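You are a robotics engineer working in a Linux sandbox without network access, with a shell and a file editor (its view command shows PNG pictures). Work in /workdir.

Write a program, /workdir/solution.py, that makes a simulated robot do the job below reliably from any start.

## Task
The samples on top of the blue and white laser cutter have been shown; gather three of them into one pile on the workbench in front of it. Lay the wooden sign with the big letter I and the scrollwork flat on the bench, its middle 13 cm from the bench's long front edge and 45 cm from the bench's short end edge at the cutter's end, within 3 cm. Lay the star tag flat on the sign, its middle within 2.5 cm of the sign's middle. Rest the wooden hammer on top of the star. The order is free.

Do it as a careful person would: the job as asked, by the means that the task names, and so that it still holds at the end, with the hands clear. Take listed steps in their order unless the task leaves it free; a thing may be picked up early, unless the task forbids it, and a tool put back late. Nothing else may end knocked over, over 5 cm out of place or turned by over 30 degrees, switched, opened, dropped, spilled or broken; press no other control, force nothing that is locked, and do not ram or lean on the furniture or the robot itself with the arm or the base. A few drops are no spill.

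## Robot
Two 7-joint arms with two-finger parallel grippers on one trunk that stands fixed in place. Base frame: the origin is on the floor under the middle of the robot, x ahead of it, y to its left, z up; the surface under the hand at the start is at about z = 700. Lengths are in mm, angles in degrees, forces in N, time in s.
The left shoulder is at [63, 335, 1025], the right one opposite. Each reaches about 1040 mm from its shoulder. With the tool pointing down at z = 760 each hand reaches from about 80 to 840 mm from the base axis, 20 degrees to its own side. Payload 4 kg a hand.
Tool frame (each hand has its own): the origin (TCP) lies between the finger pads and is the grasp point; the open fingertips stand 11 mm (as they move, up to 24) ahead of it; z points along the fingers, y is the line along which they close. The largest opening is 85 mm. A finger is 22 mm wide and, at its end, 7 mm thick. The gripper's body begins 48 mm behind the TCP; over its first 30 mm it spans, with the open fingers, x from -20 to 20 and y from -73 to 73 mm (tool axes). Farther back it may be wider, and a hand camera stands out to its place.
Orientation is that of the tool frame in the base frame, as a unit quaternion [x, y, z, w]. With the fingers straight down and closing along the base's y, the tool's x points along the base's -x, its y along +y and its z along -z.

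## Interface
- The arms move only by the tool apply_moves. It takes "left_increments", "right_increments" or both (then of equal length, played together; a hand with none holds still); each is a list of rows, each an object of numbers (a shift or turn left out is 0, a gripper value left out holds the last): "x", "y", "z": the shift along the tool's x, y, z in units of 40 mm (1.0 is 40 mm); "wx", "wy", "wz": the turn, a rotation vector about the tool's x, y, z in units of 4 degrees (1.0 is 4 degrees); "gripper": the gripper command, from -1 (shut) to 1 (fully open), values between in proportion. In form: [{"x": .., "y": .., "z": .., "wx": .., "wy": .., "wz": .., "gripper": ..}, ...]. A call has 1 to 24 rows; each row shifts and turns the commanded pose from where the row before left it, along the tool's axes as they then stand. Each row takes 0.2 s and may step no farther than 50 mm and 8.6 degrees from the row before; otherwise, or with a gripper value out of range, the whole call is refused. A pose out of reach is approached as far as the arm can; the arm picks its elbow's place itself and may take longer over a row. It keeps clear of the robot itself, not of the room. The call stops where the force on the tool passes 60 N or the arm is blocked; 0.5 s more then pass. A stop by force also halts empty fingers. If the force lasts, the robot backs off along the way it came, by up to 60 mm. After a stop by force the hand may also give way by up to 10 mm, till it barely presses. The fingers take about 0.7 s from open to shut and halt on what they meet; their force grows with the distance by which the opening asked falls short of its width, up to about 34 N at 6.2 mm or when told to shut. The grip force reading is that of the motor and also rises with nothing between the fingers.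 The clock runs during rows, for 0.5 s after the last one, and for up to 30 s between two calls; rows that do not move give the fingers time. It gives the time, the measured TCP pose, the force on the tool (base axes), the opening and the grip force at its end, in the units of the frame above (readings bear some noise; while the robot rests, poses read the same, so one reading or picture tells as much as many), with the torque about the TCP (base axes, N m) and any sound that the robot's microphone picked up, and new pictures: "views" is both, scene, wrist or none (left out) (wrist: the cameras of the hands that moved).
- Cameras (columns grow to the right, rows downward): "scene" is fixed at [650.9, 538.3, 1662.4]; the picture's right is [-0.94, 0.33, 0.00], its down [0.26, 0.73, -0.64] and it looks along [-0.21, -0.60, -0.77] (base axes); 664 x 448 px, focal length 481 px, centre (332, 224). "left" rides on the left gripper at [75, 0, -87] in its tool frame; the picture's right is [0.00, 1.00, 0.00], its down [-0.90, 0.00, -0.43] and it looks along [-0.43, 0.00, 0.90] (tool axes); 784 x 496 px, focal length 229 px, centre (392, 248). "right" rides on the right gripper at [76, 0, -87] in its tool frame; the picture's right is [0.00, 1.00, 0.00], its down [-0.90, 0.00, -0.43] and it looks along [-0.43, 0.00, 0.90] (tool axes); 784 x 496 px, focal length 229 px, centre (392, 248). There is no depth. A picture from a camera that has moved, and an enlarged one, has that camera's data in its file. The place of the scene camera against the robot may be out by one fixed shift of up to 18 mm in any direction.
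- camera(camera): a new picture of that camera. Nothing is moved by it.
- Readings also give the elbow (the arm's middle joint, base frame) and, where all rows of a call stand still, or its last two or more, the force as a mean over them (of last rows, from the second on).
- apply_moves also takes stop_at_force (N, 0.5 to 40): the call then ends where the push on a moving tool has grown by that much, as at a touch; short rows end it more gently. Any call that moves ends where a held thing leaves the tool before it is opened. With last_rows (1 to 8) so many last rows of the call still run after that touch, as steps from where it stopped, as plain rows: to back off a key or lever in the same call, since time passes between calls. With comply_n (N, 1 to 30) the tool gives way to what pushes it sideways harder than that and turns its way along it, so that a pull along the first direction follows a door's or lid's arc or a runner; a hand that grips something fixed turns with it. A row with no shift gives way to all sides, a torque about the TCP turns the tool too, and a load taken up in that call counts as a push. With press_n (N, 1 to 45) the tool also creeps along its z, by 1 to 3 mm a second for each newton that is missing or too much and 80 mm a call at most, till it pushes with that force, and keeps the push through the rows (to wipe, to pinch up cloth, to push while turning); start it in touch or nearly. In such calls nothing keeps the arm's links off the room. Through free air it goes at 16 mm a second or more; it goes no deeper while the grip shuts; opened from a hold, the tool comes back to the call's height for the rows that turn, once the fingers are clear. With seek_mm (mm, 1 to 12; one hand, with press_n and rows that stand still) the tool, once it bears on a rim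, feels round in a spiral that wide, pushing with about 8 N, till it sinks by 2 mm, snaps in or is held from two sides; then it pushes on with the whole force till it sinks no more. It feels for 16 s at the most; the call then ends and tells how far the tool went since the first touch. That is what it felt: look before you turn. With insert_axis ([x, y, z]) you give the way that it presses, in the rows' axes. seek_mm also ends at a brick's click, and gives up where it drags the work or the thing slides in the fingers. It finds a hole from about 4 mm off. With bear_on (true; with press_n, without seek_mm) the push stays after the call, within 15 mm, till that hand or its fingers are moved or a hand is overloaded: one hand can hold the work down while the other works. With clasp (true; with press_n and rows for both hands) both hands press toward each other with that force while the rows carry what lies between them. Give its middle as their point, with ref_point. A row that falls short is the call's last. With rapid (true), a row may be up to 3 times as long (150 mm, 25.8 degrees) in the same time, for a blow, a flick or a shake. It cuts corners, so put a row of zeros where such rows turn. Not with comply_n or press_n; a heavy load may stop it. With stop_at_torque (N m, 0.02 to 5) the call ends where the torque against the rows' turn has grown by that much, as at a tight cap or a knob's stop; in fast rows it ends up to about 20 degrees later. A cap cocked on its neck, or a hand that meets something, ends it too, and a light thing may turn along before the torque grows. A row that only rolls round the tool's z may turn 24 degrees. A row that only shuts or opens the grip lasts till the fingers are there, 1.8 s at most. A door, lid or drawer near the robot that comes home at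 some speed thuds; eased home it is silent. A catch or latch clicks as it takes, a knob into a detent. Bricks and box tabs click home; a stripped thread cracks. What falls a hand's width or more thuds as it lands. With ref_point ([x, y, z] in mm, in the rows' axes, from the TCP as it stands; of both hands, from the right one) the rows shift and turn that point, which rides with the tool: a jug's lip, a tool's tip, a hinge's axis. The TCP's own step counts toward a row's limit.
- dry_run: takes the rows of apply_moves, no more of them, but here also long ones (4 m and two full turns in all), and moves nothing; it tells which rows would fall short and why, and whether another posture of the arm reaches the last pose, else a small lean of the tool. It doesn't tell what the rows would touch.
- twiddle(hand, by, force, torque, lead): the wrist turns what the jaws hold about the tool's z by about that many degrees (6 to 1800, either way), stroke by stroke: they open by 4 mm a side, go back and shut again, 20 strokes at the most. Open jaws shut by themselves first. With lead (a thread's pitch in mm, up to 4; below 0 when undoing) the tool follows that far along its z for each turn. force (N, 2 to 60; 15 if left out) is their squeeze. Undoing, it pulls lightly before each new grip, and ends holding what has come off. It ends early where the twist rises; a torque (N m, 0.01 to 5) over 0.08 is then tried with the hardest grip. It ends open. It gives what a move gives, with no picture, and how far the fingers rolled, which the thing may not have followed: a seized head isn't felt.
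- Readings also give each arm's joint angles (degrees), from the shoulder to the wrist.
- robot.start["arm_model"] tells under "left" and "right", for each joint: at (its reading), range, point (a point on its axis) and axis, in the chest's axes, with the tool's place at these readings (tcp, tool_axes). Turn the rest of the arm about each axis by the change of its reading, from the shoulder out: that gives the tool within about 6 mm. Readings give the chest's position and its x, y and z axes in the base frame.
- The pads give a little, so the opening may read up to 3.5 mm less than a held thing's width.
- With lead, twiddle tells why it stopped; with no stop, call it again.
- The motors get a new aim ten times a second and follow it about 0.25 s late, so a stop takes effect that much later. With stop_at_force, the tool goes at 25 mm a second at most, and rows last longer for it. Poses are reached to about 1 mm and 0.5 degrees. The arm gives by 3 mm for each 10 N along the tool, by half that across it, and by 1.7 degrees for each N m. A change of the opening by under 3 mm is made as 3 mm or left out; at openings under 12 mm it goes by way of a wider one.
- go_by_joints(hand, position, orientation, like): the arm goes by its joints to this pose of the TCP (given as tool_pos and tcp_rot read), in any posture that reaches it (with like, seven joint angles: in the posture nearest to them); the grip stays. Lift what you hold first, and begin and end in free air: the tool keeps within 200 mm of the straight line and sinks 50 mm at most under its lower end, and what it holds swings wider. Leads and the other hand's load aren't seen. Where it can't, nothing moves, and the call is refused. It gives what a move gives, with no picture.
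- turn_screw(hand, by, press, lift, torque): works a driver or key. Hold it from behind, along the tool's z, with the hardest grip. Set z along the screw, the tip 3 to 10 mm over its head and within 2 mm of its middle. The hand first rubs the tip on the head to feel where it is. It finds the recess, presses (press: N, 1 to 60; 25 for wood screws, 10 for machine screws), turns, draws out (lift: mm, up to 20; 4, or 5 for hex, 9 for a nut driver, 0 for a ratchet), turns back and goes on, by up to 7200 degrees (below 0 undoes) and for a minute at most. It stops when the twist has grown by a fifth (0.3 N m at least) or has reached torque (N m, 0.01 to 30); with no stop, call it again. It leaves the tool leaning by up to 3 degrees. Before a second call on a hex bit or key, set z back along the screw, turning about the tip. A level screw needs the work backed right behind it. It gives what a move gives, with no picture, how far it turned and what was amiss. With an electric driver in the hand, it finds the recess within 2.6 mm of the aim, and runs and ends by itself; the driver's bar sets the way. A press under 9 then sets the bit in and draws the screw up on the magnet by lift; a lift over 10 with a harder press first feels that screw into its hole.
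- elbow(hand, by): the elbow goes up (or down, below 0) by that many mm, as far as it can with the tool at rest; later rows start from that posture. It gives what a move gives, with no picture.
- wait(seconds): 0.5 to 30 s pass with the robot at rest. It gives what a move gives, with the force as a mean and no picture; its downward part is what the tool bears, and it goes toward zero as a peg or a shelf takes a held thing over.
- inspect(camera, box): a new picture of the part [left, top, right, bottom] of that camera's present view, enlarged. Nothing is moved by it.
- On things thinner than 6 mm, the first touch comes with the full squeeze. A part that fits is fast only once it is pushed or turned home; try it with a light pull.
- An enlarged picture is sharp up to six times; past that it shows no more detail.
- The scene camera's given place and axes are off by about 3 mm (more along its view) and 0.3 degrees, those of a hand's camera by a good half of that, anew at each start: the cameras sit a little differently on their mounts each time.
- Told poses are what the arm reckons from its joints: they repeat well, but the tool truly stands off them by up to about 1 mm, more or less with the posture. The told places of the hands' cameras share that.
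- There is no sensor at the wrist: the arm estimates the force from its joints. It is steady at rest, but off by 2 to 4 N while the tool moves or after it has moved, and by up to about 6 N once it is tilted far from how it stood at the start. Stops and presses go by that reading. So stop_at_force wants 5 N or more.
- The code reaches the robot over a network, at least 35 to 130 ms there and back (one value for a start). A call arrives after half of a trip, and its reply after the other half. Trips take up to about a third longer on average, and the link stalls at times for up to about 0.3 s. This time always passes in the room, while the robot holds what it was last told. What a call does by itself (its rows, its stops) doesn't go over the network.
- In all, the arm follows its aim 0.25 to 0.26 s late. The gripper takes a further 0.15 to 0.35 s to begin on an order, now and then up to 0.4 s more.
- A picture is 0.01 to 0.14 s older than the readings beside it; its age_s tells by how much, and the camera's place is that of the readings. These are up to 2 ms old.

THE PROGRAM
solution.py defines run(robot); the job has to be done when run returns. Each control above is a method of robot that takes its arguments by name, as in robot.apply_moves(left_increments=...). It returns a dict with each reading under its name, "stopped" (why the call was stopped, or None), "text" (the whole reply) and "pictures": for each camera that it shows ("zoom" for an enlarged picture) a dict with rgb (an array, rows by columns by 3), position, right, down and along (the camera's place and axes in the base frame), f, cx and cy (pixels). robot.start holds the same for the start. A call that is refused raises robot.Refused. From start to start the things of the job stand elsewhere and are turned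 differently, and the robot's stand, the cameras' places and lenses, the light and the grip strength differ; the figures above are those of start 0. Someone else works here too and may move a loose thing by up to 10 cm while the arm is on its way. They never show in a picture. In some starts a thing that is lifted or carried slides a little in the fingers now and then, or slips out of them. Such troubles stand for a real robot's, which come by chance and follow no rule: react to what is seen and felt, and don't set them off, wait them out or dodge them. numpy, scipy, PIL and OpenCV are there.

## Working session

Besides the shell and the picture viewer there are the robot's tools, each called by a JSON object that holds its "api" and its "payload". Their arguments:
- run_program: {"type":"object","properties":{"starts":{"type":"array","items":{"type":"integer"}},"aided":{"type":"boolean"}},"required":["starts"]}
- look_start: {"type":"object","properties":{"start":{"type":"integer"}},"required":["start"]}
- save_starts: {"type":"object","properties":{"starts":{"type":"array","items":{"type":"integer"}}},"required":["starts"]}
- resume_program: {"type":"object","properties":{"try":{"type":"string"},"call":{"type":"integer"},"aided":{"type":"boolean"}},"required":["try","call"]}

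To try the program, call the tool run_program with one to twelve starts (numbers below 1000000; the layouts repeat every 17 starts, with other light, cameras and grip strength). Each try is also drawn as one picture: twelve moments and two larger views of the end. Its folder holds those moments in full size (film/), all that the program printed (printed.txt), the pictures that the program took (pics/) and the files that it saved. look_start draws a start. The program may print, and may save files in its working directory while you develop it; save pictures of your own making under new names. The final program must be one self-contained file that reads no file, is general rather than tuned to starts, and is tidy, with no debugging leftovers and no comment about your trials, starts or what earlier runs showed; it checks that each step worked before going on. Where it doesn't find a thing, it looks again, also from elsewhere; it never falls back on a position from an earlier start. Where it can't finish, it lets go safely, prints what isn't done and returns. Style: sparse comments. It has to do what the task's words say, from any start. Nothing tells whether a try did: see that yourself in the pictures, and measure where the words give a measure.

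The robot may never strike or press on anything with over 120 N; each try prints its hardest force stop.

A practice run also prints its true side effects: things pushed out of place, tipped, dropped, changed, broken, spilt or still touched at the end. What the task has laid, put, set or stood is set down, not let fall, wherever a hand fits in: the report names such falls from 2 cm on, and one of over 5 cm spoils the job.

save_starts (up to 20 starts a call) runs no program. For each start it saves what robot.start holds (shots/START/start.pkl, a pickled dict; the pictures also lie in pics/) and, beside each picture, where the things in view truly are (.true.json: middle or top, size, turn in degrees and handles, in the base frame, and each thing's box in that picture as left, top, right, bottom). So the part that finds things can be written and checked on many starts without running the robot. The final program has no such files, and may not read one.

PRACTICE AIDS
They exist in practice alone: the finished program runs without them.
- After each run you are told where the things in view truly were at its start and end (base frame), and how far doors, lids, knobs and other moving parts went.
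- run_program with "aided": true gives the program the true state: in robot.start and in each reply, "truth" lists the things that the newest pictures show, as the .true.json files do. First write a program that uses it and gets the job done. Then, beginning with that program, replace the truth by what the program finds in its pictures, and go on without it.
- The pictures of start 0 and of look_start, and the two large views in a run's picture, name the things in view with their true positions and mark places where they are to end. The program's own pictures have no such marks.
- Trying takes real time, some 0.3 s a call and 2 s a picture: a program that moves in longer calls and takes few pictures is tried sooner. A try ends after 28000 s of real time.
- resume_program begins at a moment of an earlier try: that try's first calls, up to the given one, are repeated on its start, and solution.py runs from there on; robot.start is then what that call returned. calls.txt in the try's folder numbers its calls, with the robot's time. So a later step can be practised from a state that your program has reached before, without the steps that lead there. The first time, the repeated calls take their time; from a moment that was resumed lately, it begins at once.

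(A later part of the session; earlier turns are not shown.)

{"api": "run_program", "payload": {"starts": [59,60,61,62,63,64,65,66,67,68,69,70]}}

```text
start 59: the program ran to its end; ended at 163 s after 86 calls; force stops 0; side effects: none; picture: runs/023_start59/film.png
truly, at the start (base frame, mm): monogram sign middle [719.0, 49.0, 951.0], turned -90.0 degrees; bench front top [360.0, -620.0, 700.0], turned -90.0 degrees; star tag middle [651.0, -224.0, 951.0], turned -90.0 degrees; wooden hammer middle [708.0, 252.0, 959.0], turned 56.0 degrees; pumpkin tag middle [740.0, -125.0, 951.0], turned -90.0 degrees; laser power switch middle [640.0, -323.0, 952.0], turned to 11.0 degrees (shut -11.0, open 11.0); beam ready key middle [677.0, -289.0, 954.0], slid to -0.0 (shut 0.0, open 3.0); spider cutout middle [748.0, -109.0, 957.0], turned -36.0 degrees; spider cutout middle [747.0, -113.0, 954.0], turned -38.0 degrees; test pulse key middle [677.0, -337.0, 954.0], slid to -0.0 (shut 0.0, open 3.0); tube current knob middle [715.0, -339.0, 959.0], turned to 81.0 degrees (shut 0.0, open 270.0); laser lid middle [722.0, 103.0, 945.0], turned to -0.0 degrees (shut 0.0, open 100.0); heart tag middle [787.0, -242.0, 960.0], turned -90.0 degrees; heart tag middle [789.0, -236.0, 957.0], turned -87.0 degrees; heart tag middle [789.0, -236.0, 954.0], turned -87.0 degrees; heart tag middle [790.0, -236.0, 951.0], turned -87.0 degrees
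truly, at the end (base frame, mm): monogram sign middle [361.0, 87.0, 701.0], turned -51.0 degrees; bench front top [360.0, -620.0, 700.0], turned -90.0 degrees; star tag middle [359.0, 94.0, 704.0], turned 36.0 degrees; wooden hammer middle [365.0, 103.0, 715.0], turned -131.0 degrees; laser power switch middle [640.0, -323.0, 952.0], turned to 11.0 degrees (shut -11.0, open 11.0); test pulse key middle [677.0, -337.0, 954.0], slid to -0.0 (shut 0.0, open 3.0); tube current knob middle [715.0, -339.0, 959.0], turned to 81.0 degrees (shut 0.0, open 270.0); beam ready key middle [677.0, -289.0, 954.0], slid to -0.0 (shut 0.0, open 3.0); design dial middle [550.0, -760.0, 749.0], turned to 50.0 degrees (shut 0.0, open 100.0); white string middle [539.0, 397.0, 701.0]; console lead middle [517.0, -385.0, 703.0]; heart tag middle [787.0, -242.0, 960.0], turned -90.0 degrees; start key middle [548.0, -817.0, 740.0], slid to -0.0 (shut 0.0, open 3.0); heart tag middle [789.0, -236.0, 957.0], turned -87.0 degrees; heart tag middle [789.0, -236.0, 954.0], turned -87.0 degrees; heart tag middle [790.0, -236.0, 951.0], turned -87.0 degrees
truly, parts that move: laser power switch turns from -11 (shut) to 11 (open) degrees: 11 at the start, 11 to 11 on the way, 11 at the end; beam ready key slides from 0 (shut) to 3 (open) mm: -0 at the start, -0 to -0 on the way, -0 at the end; test pulse key slides from 0 (shut) to 3 (open) mm: -0 at the start, -0 to -0 on the way, -0 at the end; tube current knob turns from 0 (shut) to 270 (open) degrees: 81 at the start, 81 to 81 on the way, 81 at the end; laser lid turns from 0 (shut) to 100 (open) degrees: -0 at the start, -0 to -0 on the way, -0 at the end; design dial turns from 0 (shut) to 100 (open) degrees: 50 at the start, 50 to 50 on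 the way, 50 at the end; start key slides from 0 (shut) to 3 (open) mm: -0 at the start, -0 to -0 on the way, -0 at the end
The pile is complete.

start 60: the program ran to its end; ended at 230 s after 143 calls; force stops 0; side effects: none; picture: runs/023_start60/film.png
truly, at the start (base frame, mm): monogram sign middle [769.0, 49.0, 951.0], turned -90.0 degrees; bench front top [410.0, -620.0, 700.0], turned -90.0 degrees; star tag middle [701.0, -224.0, 951.0], turned -90.0 degrees; wooden hammer middle [726.0, 198.0, 959.0], turned 164.0 degrees; laser lid middle [772.0, 103.0, 945.0], turned to -0.0 degrees (shut 0.0, open 100.0); laser power switch middle [690.0, -323.0, 952.0], turned to 11.0 degrees (shut -11.0, open 11.0)
truly, at the end (base frame, mm): monogram sign middle [412.0, 89.0, 701.0], turned -50.0 degrees; bench front top [410.0, -620.0, 700.0], turned -90.0 degrees; star tag middle [413.0, 98.0, 704.0], turned 12.0 degrees; wooden hammer middle [410.0, 68.0, 715.0], turned 61.0 degrees; laser power switch middle [690.0, -323.0, 952.0], turned to 11.0 degrees (shut -11.0, open 11.0); test pulse key middle [727.0, -337.0, 954.0], slid to -0.0 (shut 0.0, open 3.0); tube current knob middle [765.0, -339.0, 959.0], turned to 81.0 degrees (shut 0.0, open 270.0); beam ready key middle [727.0, -289.0, 954.0], slid to -0.0 (shut 0.0, open 3.0); design dial middle [600.0, -760.0, 749.0], turned to 50.0 degrees (shut 0.0, open 100.0); console lead middle [567.0, -385.0, 703.0]; start key middle [598.0, -817.0, 740.0], slid to -0.0 (shut 0.0, open 3.0)
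truly, parts that move: laser lid turns from 0 (shut) to 100 (open) degrees: -0 at the start, -0 to -0 on the way, -0 at the end; laser power switch turns from -11 (shut) to 11 (open) degrees: 11 at the start, 11 to 11 on the way, 11 at the end; test pulse key slides from 0 (shut) to 3 (open) mm: -0 at the start, -0 to -0 on the way, -0 at the end; tube current knob turns from 0 (shut) to 270 (open) degrees: 81 at the start, 81 to 81 on the way, 81 at the end; beam ready key slides from 0 (shut) to 3 (open) mm: -0 at the start, -0 to -0 on the way, -0 at the end; design dial turns from 0 (shut) to 100 (open) degrees: 50 at the start, 50 to 50 on the way, 50 at the end; start key slides from 0 (shut) to 3 (open) mm: -0 at the start, -0 to -0 on the way, -0 at the end
The pile is complete.

start 61: the program ran to its end; ended at 161 s after 94 calls; force stops 0; side effects: none; picture: runs/023_start61/film.png
truly, at the start (base frame, mm): monogram sign middle [719.0, 99.0, 951.0], turned -90.0 degrees; bench front top [360.0, -570.0, 700.0], turned -90.0 degrees; star tag middle [651.0, -174.0, 951.0], turned -90.0 degrees; wooden hammer middle [789.0, 339.0, 959.0], turned 20.0 degrees; laser power switch middle [640.0, -273.0, 952.0], turned to 11.0 degrees (shut -11.0, open 11.0); beam ready key middle [677.0, -239.0, 954.0], slid to -0.0 (shut 0.0, open 3.0); pumpkin tag middle [740.0, -75.0, 951.0], turned -90.0 degrees; spider cutout middle [748.0, -59.0, 957.0], turned -36.0 degrees; spider cutout middle [747.0, -63.0, 954.0], turned -38.0 degrees; test pulse key middle [677.0, -287.0, 954.0], slid to -0.0 (shut 0.0, open 3.0); tube current knob middle [715.0, -289.0, 959.0], turned to 81.0 degrees (shut 0.0, open 270.0); laser lid middle [722.0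, 153.0, 945.0], turned to -0.0 degrees (shut 0.0, open 100.0); heart tag middle [787.0, -192.0, 960.0], turned -90.0 degrees; heart tag middle [789.0, -186.0, 957.0], turned -87.0 degrees; heart tag middle [789.0, -186.0, 954.0], turned -87.0 degrees; heart tag middle [790.0, -186.0, 951.0], turned -87.0 degrees
truly, at the end (base frame, mm): monogram sign middle [361.0, 137.0, 701.0], turned -26.0 degrees; bench front top [360.0, -570.0, 700.0], turned -90.0 degrees; star tag middle [365.0, 131.0, 704.0], turned -133.0 degrees; wooden hammer middle [358.0, 158.0, 715.0], turned -96.0 degrees; laser power switch middle [640.0, -273.0, 952.0], turned to 11.0 degrees (shut -11.0, open 11.0); test pulse key middle [677.0, -287.0, 954.0], slid to -0.0 (shut 0.0, open 3.0); tube current knob middle [715.0, -289.0, 959.0], turned to 81.0 degrees (shut 0.0, open 270.0); design dial middle [550.0, -710.0, 749.0], turned to 50.0 degrees (shut 0.0, open 100.0); white string middle [539.0, 447.0, 701.0]; start key middle [548.0, -767.0, 740.0], slid to -0.0 (shut 0.0, open 3.0); stop key middle [548.0, -805.0, 740.0], slid to -0.0 (shut 0.0, open 3.0); console lead middle [517.0, -335.0, 703.0]; pump switch middle [802.0, -771.0, 839.0], turned to -11.0 degrees (shut -11.0, open 11.0); coin middle [700.0, -695.0, 701.0], turned -90.0 degrees
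truly, parts that move: laser power switch turns from -11 (shut) to 11 (open) degrees: 11 at the start, 11 to 11 on the way, 11 at the end; beam ready key slides from 0 (shut) to 3 (open) mm: -0 at the start, -0 to -0 on the way, -0 at the end; test pulse key slides from 0 (shut) to 3 (open) mm: -0 at the start, -0 to -0 on the way, -0 at the end; tube current knob turns from 0 (shut) to 270 (open) degrees: 81 at the start, 81 to 81 on the way, 81 at the end; laser lid turns from 0 (shut) to 100 (open) degrees: -0 at the start, -0 to -0 on the way, -0 at the end; design dial turns from 0 (shut) to 100 (open) degrees: 50 at the start, 50 to 50 on the way, 50 at the end; start key slides from 0 (shut) to 3 (open) mm: -0 at the start, -0 to -0 on the way, -0 at the end; stop key slides from 0 (shut) to 3 (open) mm: -0 at the start, -0 to -0 on the way, -0 at the end
The pile is complete.

start 62: the program ran to its end; ended at 154 s after 85 calls; force stops 0; side effects: none; picture: runs/023_start62/film.png
truly, at the start (base frame, mm): monogram sign middle [669.0, 99.0, 951.0], turned -90.0 degrees; bench front top [310.0, -570.0, 700.0], turned -90.0 degrees; star tag middle [601.0, -174.0, 951.0], turned -90.0 degrees; wooden hammer middle [656.0, 321.0, 959.0], turned -130.0 degrees; laser power switch middle [590.0, -273.0, 952.0], turned to 11.0 degrees (shut -11.0, open 11.0); beam ready key middle [627.0, -239.0, 954.0], slid to -0.0 (shut 0.0, open 3.0); pumpkin tag middle [690.0, -75.0, 951.0], turned -90.0 degrees; spider cutout middle [698.0, -59.0, 957.0], turned -36.0 degrees; spider cutout middle [697.0, -63.0, 954.0], turned -38.0 degrees; test pulse key middle [627.0, -287.0, 954.0], slid to -0.0 (shut 0.0, open 3.0); tube current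 knob middle [665.0, -289.0, 959.0], turned to 81.0 degrees (shut 0.0, open 270.0); laser lid middle [672.0, 153.0, 945.0], turned to -0.0 degrees (shut 0.0, open 100.0); heart tag middle [737.0, -192.0, 960.0], turned -90.0 degrees; heart tag middle [739.0, -186.0, 957.0], turned -87.0 degrees; heart tag middle [739.0, -186.0, 954.0], turned -87.0 degrees; heart tag middle [740.0, -186.0, 951.0], turned -87.0 degrees
truly, at the end (base frame, mm): monogram sign middle [310.0, 144.0, 701.0], turned -63.0 degrees; bench front top [310.0, -570.0, 700.0], turned -90.0 degrees; star tag middle [315.0, 138.0, 704.0], turned -131.0 degrees; wooden hammer middle [310.0, 128.0, 715.0], turned 61.0 degrees; test pulse key middle [627.0, -287.0, 954.0], slid to -0.0 (shut 0.0, open 3.0); laser power switch middle [590.0, -273.0, 952.0], turned to 11.0 degrees (shut -11.0, open 11.0); tube current knob middle [665.0, -289.0, 959.0], turned to 81.0 degrees (shut 0.0, open 270.0); beam ready key middle [627.0, -239.0, 954.0], slid to -0.0 (shut 0.0, open 3.0); design dial middle [500.0, -710.0, 749.0], turned to 50.0 degrees (shut 0.0, open 100.0); start key middle [498.0, -767.0, 740.0], slid to -0.0 (shut 0.0, open 3.0); stop key middle [498.0, -805.0, 740.0], slid to -0.0 (shut 0.0, open 3.0); coin middle [650.0, -695.0, 701.0], turned -90.0 degrees; console lead middle [467.0, -335.0, 703.0]; heart tag middle [737.0, -192.0, 960.0], turned -90.0 degrees; laser lid middle [672.0, 153.0, 945.0], turned to -0.0 degrees (shut 0.0, open 100.0); heart tag middle [739.0, -186.0, 957.0], turned -87.0 degrees
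truly, parts that move: laser power switch turns from -11 (shut) to 11 (open) degrees: 11 at the start, 11 to 11 on the way, 11 at the end; beam ready key slides from 0 (shut) to 3 (open) mm: -0 at the start, -0 to -0 on the way, -0 at the end; test pulse key slides from 0 (shut) to 3 (open) mm: -0 at the start, -0 to -0 on the way, -0 at the end; tube current knob turns from 0 (shut) to 270 (open) degrees: 81 at the start, 81 to 81 on the way, 81 at the end; laser lid turns from 0 (shut) to 100 (open) degrees: -0 at the start, -0 to -0 on the way, -0 at the end; design dial turns from 0 (shut) to 100 (open) degrees: 50 at the start, 50 to 50 on the way, 50 at the end; start key slides from 0 (shut) to 3 (open) mm: -0 at the start, -0 to -0 on the way, -0 at the end; pump switch turns from -11 (shut) to 11 (open) degrees: -11 at the start, -11 to -11 on the way, -11 at the end
The pile is complete.

start 63: the program ran to its end; ended at 148 s after 84 calls; force stops 0; side effects: none; picture: runs/023_start63/film.png
truly, at the start (base frame, mm): monogram sign middle [656.0, 87.0, 951.0], turned -90.0 degrees; bench front top [310.0, -620.0, 700.0], turned -90.0 degrees; star tag middle [601.0, -224.0, 951.0], turned -90.0 degrees; wooden hammer middle [752.0, 285.0, 959.0], turned -13.0 degrees; pumpkin tag middle [690.0, -125.0, 951.0], turned -90.0 degrees; spider cutout middle [698.0, -109.0, 957.0], turned -36.0 degrees; spider cutout middle [697.0, -113.0, 954.0], turned -38.0 degrees; laser power switch middle [590.0, -323.0, 952.0], turned to 11.0 degrees (shut -11.0, open 11.0); beam ready key middle [627.0, -289.0, 954.0], slid to -0.0 (shut 0.0, open 3.0); laser lid middle [672.0, 103.0, 945.0], turned to -0.0 degrees (shut 0.0, open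 100.0); test pulse key middle [627.0, -337.0, 954.0], slid to -0.0 (shut 0.0, open 3.0)
truly, at the end (base frame, mm): monogram sign middle [314.0, 92.0, 701.0], turned -87.0 degrees; bench front top [310.0, -620.0, 700.0], turned -90.0 degrees; star tag middle [316.0, 85.0, 704.0], turned -132.0 degrees; wooden hammer middle [321.0, 106.0, 715.0], turned -144.0 degrees; laser power switch middle [590.0, -323.0, 952.0], turned to 11.0 degrees (shut -11.0, open 11.0); test pulse key middle [627.0, -337.0, 954.0], slid to -0.0 (shut 0.0, open 3.0); tube current knob middle [665.0, -339.0, 959.0], turned to 81.0 degrees (shut 0.0, open 270.0); beam ready key middle [627.0, -289.0, 954.0], slid to -0.0 (shut 0.0, open 3.0); ammeter needle middle [670.0, -281.0, 953.0], turned to 0.0 degrees (shut 0.0, open 84.0); plywood pumpkin face middle [855.0, -355.0, 1041.0], turned -99.0 degrees; pumpkin face cutout middle [856.0, -353.0, 1033.0], turned -98.0 degrees; pumpkin face cutout middle [856.0, -349.0, 1038.0], turned -98.0 degrees; design dial middle [500.0, -760.0, 749.0], turned to 50.0 degrees (shut 0.0, open 100.0); heart tag middle [737.0, -242.0, 960.0], turned -90.0 degrees; heart tag middle [739.0, -236.0, 957.0], turned -87.0 degrees; white string middle [489.0, 397.0, 701.0]
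truly, parts that move: laser power switch turns from -11 (shut) to 11 (open) degrees: 11 at the start, 11 to 11 on the way, 11 at the end; beam ready key slides from 0 (shut) to 3 (open) mm: -0 at the start, -0 to -0 on the way, -0 at the end; laser lid turns from 0 (shut) to 100 (open) degrees: -0 at the start, -0 to -0 on the way, -0 at the end; test pulse key slides from 0 (shut) to 3 (open) mm: -0 at the start, -0 to -0 on the way, -0 at the end; tube current knob turns from 0 (shut) to 270 (open) degrees: 81 at the start, 81 to 81 on the way, 81 at the end; design dial turns from 0 (shut) to 100 (open) degrees: 50 at the start, 50 to 50 on the way, 50 at the end; ammeter needle turns from 0 (shut) to 84 (open) degrees: 0 at the start, 0 to 0 on the way, 0 at the end
The pile is complete.

start 64: the program ran to its end; ended at 144 s after 83 calls; force stops 0; side effects: none; picture: runs/023_start64/film.png
truly, at the start (base frame, mm): monogram sign middle [719.0, 99.0, 951.0], turned -90.0 degrees; bench front top [360.0, -570.0, 700.0], turned -90.0 degrees; star tag middle [651.0, -174.0, 951.0], turned -90.0 degrees; wooden hammer middle [672.0, 301.0, 959.0], turned -44.0 degrees; laser power switch middle [640.0, -273.0, 952.0], turned to 11.0 degrees (shut -11.0, open 11.0); beam ready key middle [677.0, -239.0, 954.0], slid to -0.0 (shut 0.0, open 3.0); test pulse key middle [677.0, -287.0, 954.0], slid to -0.0 (shut 0.0, open 3.0); pumpkin tag middle [740.0, -75.0, 951.0], turned -90.0 degrees; tube current knob middle [715.0, -289.0, 959.0], turned to 81.0 degrees (shut 0.0, open 270.0); spider cutout middle [748.0, -59.0, 957.0], turned -36.0 degrees; spider cutout middle [747.0, -63.0, 954.0], turned -38.0 degrees; heart tag middle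 [787.0, -192.0, 960.0], turned -90.0 degrees; heart tag middle [789.0, -186.0, 957.0], turned -87.0 degrees; heart tag middle [789.0, -186.0, 954.0], turned -87.0 degrees; laser lid middle [722.0, 153.0, 945.0], turned to -0.0 degrees (shut 0.0, open 100.0); heart tag middle [790.0, -186.0, 951.0], turned -87.0 degrees
truly, at the end (base frame, mm): monogram sign middle [362.0, 148.0, 701.0], turned -29.0 degrees; bench front top [360.0, -570.0, 700.0], turned -90.0 degrees; star tag middle [367.0, 141.0, 704.0], turned -132.0 degrees; wooden hammer middle [348.0, 144.0, 715.0], turned -11.0 degrees; laser power switch middle [640.0, -273.0, 952.0], turned to 11.0 degrees (shut -11.0, open 11.0); test pulse key middle [677.0, -287.0, 954.0], slid to -0.0 (shut 0.0, open 3.0); tube current knob middle [715.0, -289.0, 959.0], turned to 81.0 degrees (shut 0.0, open 270.0); beam ready key middle [677.0, -239.0, 954.0], slid to -0.0 (shut 0.0, open 3.0); design dial middle [550.0, -710.0, 749.0], turned to 50.0 degrees (shut 0.0, open 100.0); start key middle [548.0, -767.0, 740.0], slid to -0.0 (shut 0.0, open 3.0); stop key middle [548.0, -805.0, 740.0], slid to -0.0 (shut 0.0, open 3.0); console lead middle [517.0, -335.0, 703.0]; coin middle [700.0, -695.0, 701.0], turned -90.0 degrees
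truly, parts that move: laser power switch turns from -11 (shut) to 11 (open) degrees: 11 at the start, 11 to 11 on the way, 11 at the end; beam ready key slides from 0 (shut) to 3 (open) mm: -0 at the start, -0 to -0 on the way, -0 at the end; test pulse key slides from 0 (shut) to 3 (open) mm: -0 at the start, -0 to -0 on the way, -0 at the end; tube current knob turns from 0 (shut) to 270 (open) degrees: 81 at the start, 81 to 81 on the way, 81 at the end; laser lid turns from 0 (shut) to 100 (open) degrees: -0 at the start, -0 to -0 on the way, -0 at the end; design dial turns from 0 (shut) to 100 (open) degrees: 50 at the start, 50 to 50 on the way, 50 at the end; start key slides from 0 (shut) to 3 (open) mm: -0 at the start, -0 to -0 on the way, -0 at the end; stop key slides from 0 (shut) to 3 (open) mm: -0 at the start, -0 to -0 on the way, -0 at the end
The pile is complete.

start 65: the program ran to its end; ended at 306 s after 233 calls; force stops 0; side effects: monogram was dropped, not set down; monogram sign was let fall 28 cm into its place; picture: runs/023_start65/film.png
truly, at the start (base frame, mm): monogram sign middle [769.0, -1.0, 951.0], turned -90.0 degrees; bench front top [410.0, -670.0, 700.0], turned -90.0 degrees; star tag middle [701.0, -274.0, 951.0], turned -90.0 degrees; wooden hammer middle [740.0, 185.0, 959.0], turned -159.0 degrees; laser power switch middle [690.0, -373.0, 952.0], turned to 11.0 degrees (shut -11.0, open 11.0); beam ready key middle [726.0, -339.0, 954.0], slid to -0.0 (shut 0.0, open 3.0); pumpkin tag middle [790.0, -175.0, 951.0], turned -90.0 degrees; spider cutout middle [798.0, -159.0, 957.0], turned -36.0 degrees; spider cutout middle [797.0, -163.0, 954.0], turned -38.0 degrees; test pulse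 key middle [727.0, -387.0, 954.0], slid to -0.0 (shut 0.0, open 3.0); laser lid middle [772.0, 53.0, 945.0], turned to -0.0 degrees (shut 0.0, open 100.0); tube current knob middle [764.0, -389.0, 959.0], turned to 81.0 degrees (shut 0.0, open 270.0)
truly, at the end (base frame, mm): monogram sign middle [518.0, -193.0, 705.0], turned -29.0 degrees; bench front top [410.0, -670.0, 700.0], turned -90.0 degrees; star tag middle [701.0, -274.0, 951.0], turned -90.0 degrees; wooden hammer middle [740.0, 185.0, 959.0], turned -159.0 degrees; laser power switch middle [690.0, -373.0, 952.0], turned to 11.0 degrees (shut -11.0, open 11.0); test pulse key middle [727.0, -387.0, 954.0], slid to -0.0 (shut 0.0, open 3.0); tube current knob middle [764.0, -389.0, 959.0], turned to 81.0 degrees (shut 0.0, open 270.0); beam ready key middle [726.0, -339.0, 954.0], slid to -0.0 (shut 0.0, open 3.0); console lead middle [567.0, -435.0, 703.0]; design dial middle [600.0, -810.0, 749.0], turned to 50.0 degrees (shut 0.0, open 100.0); heart tag middle [837.0, -292.0, 960.0], turned -90.0 degrees; heart tag middle [839.0, -286.0, 957.0], turned -87.0 degrees; heart tag middle [840.0, -286.0, 951.0], turned -87.0 degrees
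truly, parts that move: laser power switch turns from -11 (shut) to 11 (open) degrees: 11 at the start, 11 to 11 on the way, 11 at the end; beam ready key slides from 0 (shut) to 3 (open) mm: -0 at the start, -0 to -0 on the way, -0 at the end; test pulse key slides from 0 (shut) to 3 (open) mm: -0 at the start, -0 to -0 on the way, -0 at the end; laser lid turns from 0 (shut) to 100 (open) degrees: -0 at the start, -0 to -0 on the way, -0 at the end; tube current knob turns from 0 (shut) to 270 (open) degrees: 81 at the start, 81 to 81 on the way, 81 at the end; design dial turns from 0 (shut) to 100 (open) degrees: 50 at the start, 50 to 50 on the way, 50 at the end
Stopped: too many attempts
Not done: sign, star, hammer not in place.

start 66: the program ran to its end; ended at 167 s after 93 calls; force stops 0; side effects: none; picture: runs/023_start66/film.png
truly, at the start (base frame, mm): monogram sign middle [722.0, 126.0, 951.0], turned -90.0 degrees; bench front top [410.0, -570.0, 700.0], turned -90.0 degrees; star tag middle [701.0, -174.0, 951.0], turned -90.0 degrees; wooden hammer middle [858.0, 319.0, 959.0], turned 162.0 degrees; laser power switch middle [690.0, -273.0, 952.0], turned to 11.0 degrees (shut -11.0, open 11.0); beam ready key middle [727.0, -239.0, 954.0], slid to -0.0 (shut 0.0, open 3.0)
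truly, at the end (base frame, mm): monogram sign middle [413.0, 143.0, 701.0], turned -27.0 degrees; bench front top [410.0, -570.0, 700.0], turned -90.0 degrees; star tag middle [412.0, 148.0, 704.0], turned 12.0 degrees; wooden hammer middle [412.0, 125.0, 715.0], turned 61.0 degrees; laser power switch middle [690.0, -273.0, 952.0], turned to 11.0 degrees (shut -11.0, open 11.0); tube current knob middle [765.0, -289.0, 959.0], turned to 81.0 degrees (shut 0.0, open 270.0); design dial middle [600.0, -710.0, 749.0], turned to 50.0 degrees (shut 0.0, open 100.0); white string middle [589.0, 447.0, 701.0]; start key middle [598.0, -767.0, 740.0], slid to -0.0 (shut 0.0, open 3.0); console lead middle [567.0, -335.0, 703.0]; stop key middle [598.0, -805.0, 740.0], slid to -0.0 (shut 0.0, open 3.0)
truly, parts that move: laser power switch turns from -11 (shut) to 11 (open) degrees: 11 at the start, 11 to 11 on the way, 11 at the end; beam ready key slides from 0 (shut) to 3 (open) mm: -0 at the start, -0 to -0 on the way, -0 at the end; test pulse key slides from 0 (shut) to 3 (open) mm: -0 at the start, -0 to -0 on the way, -0 at the end; tube current knob turns from 0 (shut) to 270 (open) degrees: 81 at the start, 81 to 81 on the way, 81 at the end; design dial turns from 0 (shut) to 100 (open) degrees: 50 at the start, 50 to 50 on the way, 50 at the end; start key slides from 0 (shut) to 3 (open) mm: -0 at the start, -0 to -0 on the way, -0 at the end; stop key slides from 0 (shut) to 3 (open) mm: -0 at the start, -0 to -0 on the way, -0 at the end; laser lid turns from 0 (shut) to 100 (open) degrees: -0 at the start, -0 to -0 on the way, -0 at the end
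The pile is complete.

start 67: the program ran to its end; ended at 146 s after 83 calls; force stops 0; side effects: none; picture: runs/023_start67/film.png
truly, at the start (base frame, mm): monogram sign middle [719.0, 49.0, 951.0], turned -90.0 degrees; bench front top [360.0, -620.0, 700.0], turned -90.0 degrees; star tag middle [651.0, -224.0, 951.0], turned -90.0 degrees; wooden hammer middle [652.0, 224.0, 959.0], turned 165.0 degrees; laser power switch middle [640.0, -323.0, 952.0], turned to 11.0 degrees (shut -11.0, open 11.0); beam ready key middle [677.0, -289.0, 954.0], slid to -0.0 (shut 0.0, open 3.0); pumpkin tag middle [740.0, -125.0, 951.0], turned -90.0 degrees; test pulse key middle [677.0, -337.0, 954.0], slid to -0.0 (shut 0.0, open 3.0); spider cutout middle [748.0, -109.0, 957.0], turned -36.0 degrees; spider cutout middle [747.0, -113.0, 954.0], turned -38.0 degrees; tube current knob middle [715.0, -339.0, 959.0], turned to 81.0 degrees (shut 0.0, open 270.0); laser lid middle [722.0, 103.0, 945.0], turned to -0.0 degrees (shut 0.0, open 100.0); heart tag middle [787.0, -242.0, 960.0], turned -90.0 degrees; heart tag middle [789.0, -236.0, 957.0], turned -87.0 degrees; heart tag middle [789.0, -236.0, 954.0], turned -87.0 degrees; heart tag middle [790.0, -236.0, 951.0], turned -87.0 degrees
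truly, at the end (base frame, mm): monogram sign middle [364.0, 93.0, 701.0], turned -52.0 degrees; bench front top [360.0, -620.0, 700.0], turned -90.0 degrees; star tag middle [366.0, 86.0, 704.0], turned -120.0 degrees; wooden hammer middle [381.0, 89.0, 715.0], turned 145.0 degrees; laser power switch middle [640.0, -323.0, 952.0], turned to 11.0 degrees (shut -11.0, open 11.0); test pulse key middle [677.0, -337.0, 954.0], slid to -0.0 (shut 0.0, open 3.0); tube current knob middle [715.0, -339.0, 959.0], turned to 81.0 degrees (shut 0.0, open 270.0); beam ready key middle [677.0, -289.0, 954.0], slid to -0.0 (shut 0.0, open 3.0); design dial middle [550.0, -760.0, 749.0], turned to 50.0 degrees (shut 0.0, open 100.0); console lead middle [517.0, -385.0, 703.0]; heart tag middle [787.0, -242.0, 960.0], turned -90.0 degrees; start key middle [548.0, -817.0, 740.0], slid to -0.0 (shut 0.0, open 3.0); heart tag middle [789.0, -236.0, 957.0], turned -87.0 degrees
truly, parts that move: laser power switch turns from -11 (shut) to 11 (open) degrees: 11 at the start, 11 to 11 on the way, 11 at the end; beam ready key slides from 0 (shut) to 3 (open) mm: -0 at the start, -0 to -0 on the way, -0 at the end; test pulse key slides from 0 (shut) to 3 (open) mm: -0 at the start, -0 to -0 on the way, -0 at the end; tube current knob turns from 0 (shut) to 270 (open) degrees: 81 at the start, 81 to 81 on the way, 81 at the end; laser lid turns from 0 (shut) to 100 (open) degrees: -0 at the start, -0 to -0 on the way, -0 at the end; design dial turns from 0 (shut) to 100 (open) degrees: 50 at the start, 50 to 50 on the way, 50 at the end; start key slides from 0 (shut) to 3 (open) mm: -0 at the start, -0 to -0 on the way, -0 at the end
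The pile is complete.

start 68: the program ran to its end; ended at 163 s after 91 calls; force stops 0; side effects: none; picture: runs/023_start68/film.png
truly, at the start (base frame, mm): monogram sign middle [719.0, 49.0, 951.0], turned -90.0 degrees; bench front top [360.0, -620.0, 700.0], turned -90.0 degrees; star tag middle [651.0, -224.0, 951.0], turned -90.0 degrees; wooden hammer middle [700.0, 221.0, 959.0], turned 29.0 degrees; laser lid middle [722.0, 103.0, 945.0], turned to -0.0 degrees (shut 0.0, open 100.0); laser power switch middle [640.0, -323.0, 952.0], turned to 11.0 degrees (shut -11.0, open 11.0); beam ready key middle [677.0, -289.0, 954.0], slid to -0.0 (shut 0.0, open 3.0); spare lead middle [536.0, 150.0, 703.0]
truly, at the end (base frame, mm): monogram sign middle [363.0, 92.0, 701.0], turned -51.0 degrees; bench front top [360.0, -620.0, 700.0], turned -90.0 degrees; star tag middle [366.0, 87.0, 704.0], turned -121.0 degrees; wooden hammer middle [370.0, 108.0, 715.0], turned -143.0 degrees; laser power switch middle [640.0, -323.0, 952.0], turned to 11.0 degrees (shut -11.0, open 11.0); test pulse key middle [677.0, -337.0, 954.0], slid to -0.0 (shut 0.0, open 3.0); tube current knob middle [715.0, -339.0, 959.0], turned to 81.0 degrees (shut 0.0, open 270.0); beam ready key middle [677.0, -289.0, 954.0], slid to -0.0 (shut 0.0, open 3.0); design dial middle [550.0, -760.0, 749.0], turned to 50.0 degrees (shut 0.0, open 100.0); white string middle [539.0, 397.0, 701.0]; console lead middle [517.0, -385.0, 703.0]; plywood pumpkin face middle [905.0, -355.0, 1041.0], turned -99.0 degrees; heart tag middle [787.0, -242.0, 960.0], turned -90.0 degrees; pumpkin face cutout middle [906.0, -353.0, 1030.0], turned -98.0 degrees; pumpkin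 face cutout middle [906.0, -353.0, 1027.0], turned -97.0 degrees; pumpkin face cutout middle [906.0, -349.0, 1038.0], turned -98.0 degrees
truly, parts that move: laser lid turns from 0 (shut) to 100 (open) degrees: -0 at the start, -0 to -0 on the way, -0 at the end; laser power switch turns from -11 (shut) to 11 (open) degrees: 11 at the start, 11 to 11 on the way, 11 at the end; beam ready key slides from 0 (shut) to 3 (open) mm: -0 at the start, -0 to -0 on the way, -0 at the end; test pulse key slides from 0 (shut) to 3 (open) mm: -0 at the start, -0 to -0 on the way, -0 at the end; tube current knob turns from 0 (shut) to 270 (open) degrees: 81 at the start, 81 to 81 on the way, 81 at the end; design dial turns from 0 (shut) to 100 (open) degrees: 50 at the start, 50 to 50 on the way, 50 at the end
The pile is complete.

start 69: the program ran to its end; ended at 158 s after 86 calls; force stops 0; side effects: none; picture: runs/023_start69/film.png
truly, at the start (base frame, mm): monogram sign middle [769.0, 49.0, 951.0], turned -90.0 degrees; bench front top [410.0, -620.0, 700.0], turned -90.0 degrees; star tag middle [701.0, -223.0, 951.0], turned -90.0 degrees; wooden hammer middle [775.0, 279.0, 959.0], turned -14.0 degrees; laser lid middle [772.0, 103.0, 945.0], turned to -0.0 degrees (shut 0.0, open 100.0)
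truly, at the end (base frame, mm): monogram sign middle [406.0, 85.0, 701.0], turned -51.0 degrees; bench front top [410.0, -620.0, 700.0], turned -90.0 degrees; star tag middle [407.0, 90.0, 704.0], turned 11.0 degrees; wooden hammer middle [397.0, 99.0, 715.0], turned -84.0 degrees; laser power switch middle [690.0, -323.0, 952.0], turned to 11.0 degrees (shut -11.0, open 11.0); test pulse key middle [727.0, -337.0, 954.0], slid to -0.0 (shut 0.0, open 3.0); tube current knob middle [765.0, -339.0, 959.0], turned to 81.0 degrees (shut 0.0, open 270.0); beam ready key middle [727.0, -289.0, 954.0], slid to -0.0 (shut 0.0, open 3.0); design dial middle [600.0, -760.0, 749.0], turned to 50.0 degrees (shut 0.0, open 100.0); console lead middle [567.0, -385.0, 703.0]; start key middle [598.0, -817.0, 740.0], slid to -0.0 (shut 0.0, open 3.0)
truly, parts that move: laser lid turns from 0 (shut) to 100 (open) degrees: -0 at the start, -0 to -0 on the way, -0 at the end; laser power switch turns from -11 (shut) to 11 (open) degrees: 11 at the start, 11 to 11 on the way, 11 at the end; test pulse key slides from 0 (shut) to 3 (open) mm: -0 at the start, -0 to -0 on the way, -0 at the end; tube current knob turns from 0 (shut) to 270 (open) degrees: 81 at the start, 81 to 81 on the way, 81 at the end; beam ready key slides from 0 (shut) to 3 (open) mm: -0 at the start, -0 to -0 on the way, -0 at the end; design dial turns from 0 (shut) to 100 (open) degrees: 50 at the start, 50 to 50 on the way, 50 at the end; start key slides from 0 (shut) to 3 (open) mm: -0 at the start, -0 to -0 on the way, -0 at the end
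The pile is complete.

start 70: the program ran to its end; ended at 209 s after 127 calls; force stops 0; side effects: none; picture: runs/023_start70/film.png
truly, at the start (base frame, mm): monogram sign middle [669.0, -1.0, 951.0], turned -90.0 degrees; bench front top [310.0, -670.0, 700.0], turned -90.0 degrees; star tag middle [601.0, -274.0, 951.0], turned -90.0 degrees; wooden hammer middle [640.0, 188.0, 959.0], turned 11.0 degrees; laser power switch middle [590.0, -373.0, 952.0], turned to 11.0 degrees (shut -11.0, open 11.0); beam ready key middle [626.0, -339.0, 954.0], slid to -0.0 (shut 0.0, open 3.0); pumpkin tag middle [690.0, -175.0, 951.0], turned -90.0 degrees; test pulse key middle [627.0, -387.0, 954.0], slid to -0.0 (shut 0.0, open 3.0); spider cutout middle [698.0, -159.0, 957.0], turned -36.0 degrees; spider cutout middle [697.0, -163.0, 954.0], turned -38.0 degrees; tube current knob middle [664.0, -389.0, 959.0], turned to 81.0 degrees (shut 0.0, open 270.0); heart tag middle [737.0, -292.0, 960.0], turned -90.0 degrees; heart tag middle [739.0, -286.0, 957.0], turned -87.0 degrees; heart tag middle [739.0, -286.0, 954.0], turned -87.0 degrees; heart tag middle [740.0, -286.0, 951.0], turned -87.0 degrees; laser lid middle [672.0, 53.0, 945.0], turned to -0.0 degrees (shut 0.0, open 100.0)
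truly, at the end (base frame, mm): monogram sign middle [311.0, 43.0, 701.0], turned -62.0 degrees; bench front top [310.0, -670.0, 700.0], turned -90.0 degrees; star tag middle [315.0, 37.0, 704.0], turned -132.0 degrees; wooden hammer middle [324.0, 57.0, 715.0], turned -155.0 degrees; laser power switch middle [590.0, -373.0, 952.0], turned to 11.0 degrees (shut -11.0, open 11.0); test pulse key middle [627.0, -387.0, 954.0], slid to -0.0 (shut 0.0, open 3.0); tube current knob middle [664.0, -389.0, 959.0], turned to 81.0 degrees (shut 0.0, open 270.0); beam ready key middle [626.0, -339.0, 954.0], slid to -0.0 (shut 0.0, open 3.0); plywood pumpkin face middle [855.0, -405.0, 1041.0], turned -99.0 degrees; heart tag middle [737.0, -292.0, 960.0], turned -90.0 degrees; pumpkin face cutout middle [856.0, -403.0, 1030.0], turned -98.0 degrees; pumpkin face cutout middle [856.0, -399.0, 1038.0], turned -98.0 degrees; pumpkin face cutout middle [856.0, -403.0, 1027.0], turned -97.0 degrees; pumpkin face cutout middle [856.0, -399.0, 1036.0], turned -98.0 degrees; pumpkin face cutout middle [856.0, -403.0, 1024.0], turned -98.0 degrees; pumpkin face cutout middle [856.0, -402.0, 1021.0], turned -98.0 degrees
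truly, parts that move: laser power switch turns from -11 (shut) to 11 (open) degrees: 11 at the start, 11 to 11 on the way, 11 at the end; beam ready key slides from 0 (shut) to 3 (open) mm: -0 at the start, -0 to -0 on the way, -0 at the end; test pulse key slides from 0 (shut) to 3 (open) mm: -0 at the start, -0 to -0 on the way, -0 at the end; tube current knob turns from 0 (shut) to 270 (open) degrees: 81 at the start, 81 to 81 on the way, 81 at the end; laser lid turns from 0 (shut) to 100 (open) degrees: -0 at the start, -0 to -0 on the way, -0 at the end
The pile is complete.
```

View /workdir/runs/023_start65/film.png

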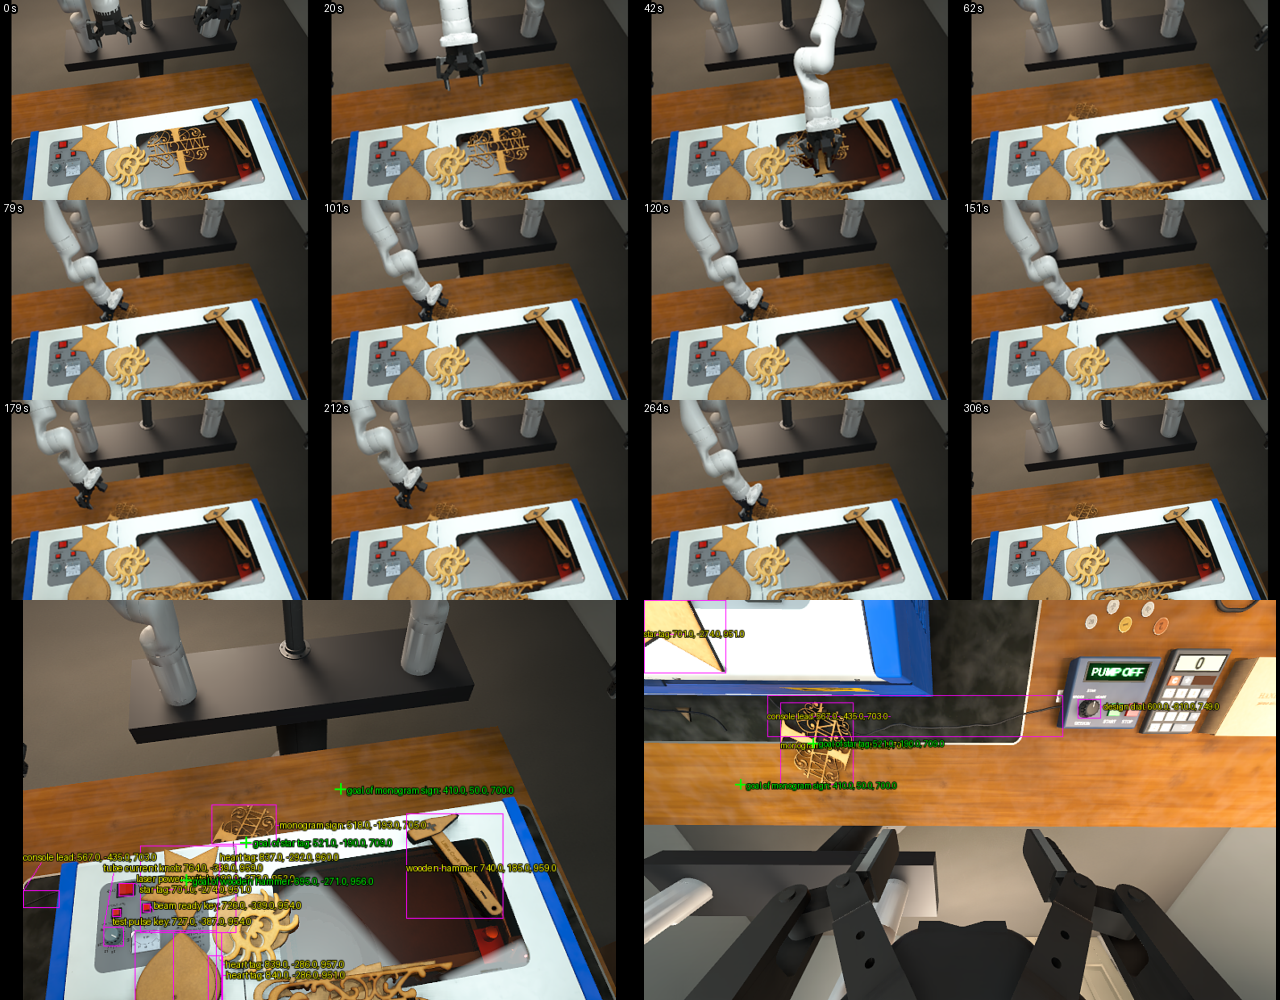

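```bash
cd /workdir; ls runs/023_start65 runs/023_start65/pics | head -80; cut -c1-220 runs/023_start65/calls.txt | head -80
```

```text
runs/023_start65:
calls.txt
film
film.png
pics
printed.txt
solution.py

runs/023_start65/pics:
000_left.json
000_left.png
000_right.json
000_right.png
000_scene.json
000_scene.png
007_left.json
007_left.png
011_left.json
011_left.png
017_left.json
017_left.png
037_left.json
037_left.png
046_right.json
046_right.png
049_right.json
049_right.png
054_right.json
054_right.png
058_right.json
058_right.png
063_right.json
063_right.png
066_right.json
066_right.png
071_right.json
071_right.png
075_right.json
075_right.png
080_right.json
080_right.png
083_right.json
083_right.png
088_right.json
088_right.png
092_right.json
092_right.png
096_right.json
096_right.png
100_right.json
100_right.png
105_right.json
105_right.png
108_right.json
108_right.png
113_right.json
113_right.png
116_right.json
116_right.png
121_right.json
121_right.png
124_right.json
124_right.png
129_right.json
129_right.png
132_right.json
132_right.png
137_right.json
137_right.png
140_right.json
140_right.png
144_right.json
144_right.png
148_right.json
148_right.png
152_right.json
152_right.png
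156_right.json
156_right.png
160_right.json
1 6.8 s go_by_joints
2 13.6 s go_by_joints
3 14.1 s dry_run
4 17.0 s apply_moves
5 18.0 s apply_moves
6 18.1 s dry_run
7 20.2 s apply_moves
8 21.2 s apply_moves
9 26.3 s dry_run
10 28.9 s apply_moves
11 31.5 s apply_moves
12 32.4 s apply_moves
13 34.3 s apply_moves
14 35.2 s apply_moves
15 36.3 s apply_moves
16 37.0 s apply_moves
17 40.0 s apply_moves
18 40.7 s apply_moves
19 42.5 s apply_moves
20 43.4 s apply_moves
21 45.2 s apply_moves
22 48.0 s apply_moves
23 49.0 s apply_moves
24 50.1 s apply_moves
25 51.5 s apply_moves
26 51.5 s dry_run
27 54.9 s apply_moves
28 55.9 s apply_moves
29 61.9 s apply_moves
30 62.7 s apply_moves
31 63.7 s go_by_joints
32 63.8 s dry_run
33 67.9 s apply_moves
34 69.6 s apply_moves
35 70.6 s apply_moves
36 71.0 s dry_run
37 72.7 s apply_moves
38 73.7 s apply_moves
39 74.4 s dry_run
40 76.0 s apply_moves
41 77.9 s apply_moves
42 78.8 s apply_moves
43 79.2 s dry_run
44 81.0 s apply_moves
45 81.9 s apply_moves
46 82.6 s dry_run
47 84.2 s apply_moves
48 85.9 s apply_moves
49 86.9 s apply_moves
50 87.3 s dry_run
51 89.1 s apply_moves
52 90.0 s apply_moves
53 90.7 s dry_run
54 92.5 s apply_moves
55 94.2 s apply_moves
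56 95.1 s apply_moves
57 95.5 s dry_run
58 97.3 s apply_moves
59 98.2 s apply_moves
60 99.0 s dry_run
61 100.6 s apply_moves
62 102.3 s apply_moves
63 103.3 s apply_moves
64 103.7 s dry_run
65 105.6 s apply_moves
66 106.5 s apply_moves
67 107.3 s dry_run
68 109.0 s apply_moves
69 110.8 s apply_moves
70 111.8 s apply_moves
71 112.1 s dry_run
72 113.9 s apply_moves
73 114.8 s apply_moves
74 115.6 s dry_run
75 117.1 s apply_moves
76 118.9 s apply_moves
77 119.8 s apply_moves
78 120.2 s dry_run
79 122.0 s apply_moves
80 123.0 s apply_moves
```

```bash
cd /workdir; cat runs/023_start65/printed.txt | head; python3 - <<'E'
from PIL import Image
ims=[Image.open(f'runs/023_start65/pics/{n}.png').convert('RGB') for n in ('037_left','046_right','049_right','054_right')]
W,H=ims[0].size
o=Image.new('RGB',(2*W,2*H))
for i,im in enumerate(ims): o.paste(im,((i%2)*W,(i//2)*H))
o.save('/tmp/m65.png')
E
cat runs/023_start65/pics/049_right.json; ls dev
```

```text
Stopped: too many attempts
Not done: sign, star, hammer not in place.
{"position": [497.2, -232.3, 958.7], "right": [0.8653, -0.5011, -0.0022], "down": [-0.4822, -0.8338, 0.2688], "along": [-0.1365, -0.2315, -0.9632], "f": 228.7, "cx": 392.0, "cy": 248.0, "age_s": 0.139}act.py
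act_before_hover.py
act_v1.py
act_v2.py
base.py
ev.sh
exp1.py
exp2.py
exp3.py
exp4.py
exp5.py
exp6.py
final_v1.py
final_v2.py
geo.py
mk.sh
mont.py
prog.py
see.py
see_v1.py
see_v2.py
sheet.py
t1.py
t10.py
t2.py
t3.py
t4.py
t5.py
t6.py
t7.py
t8.py
t9.py
wrap.py
```

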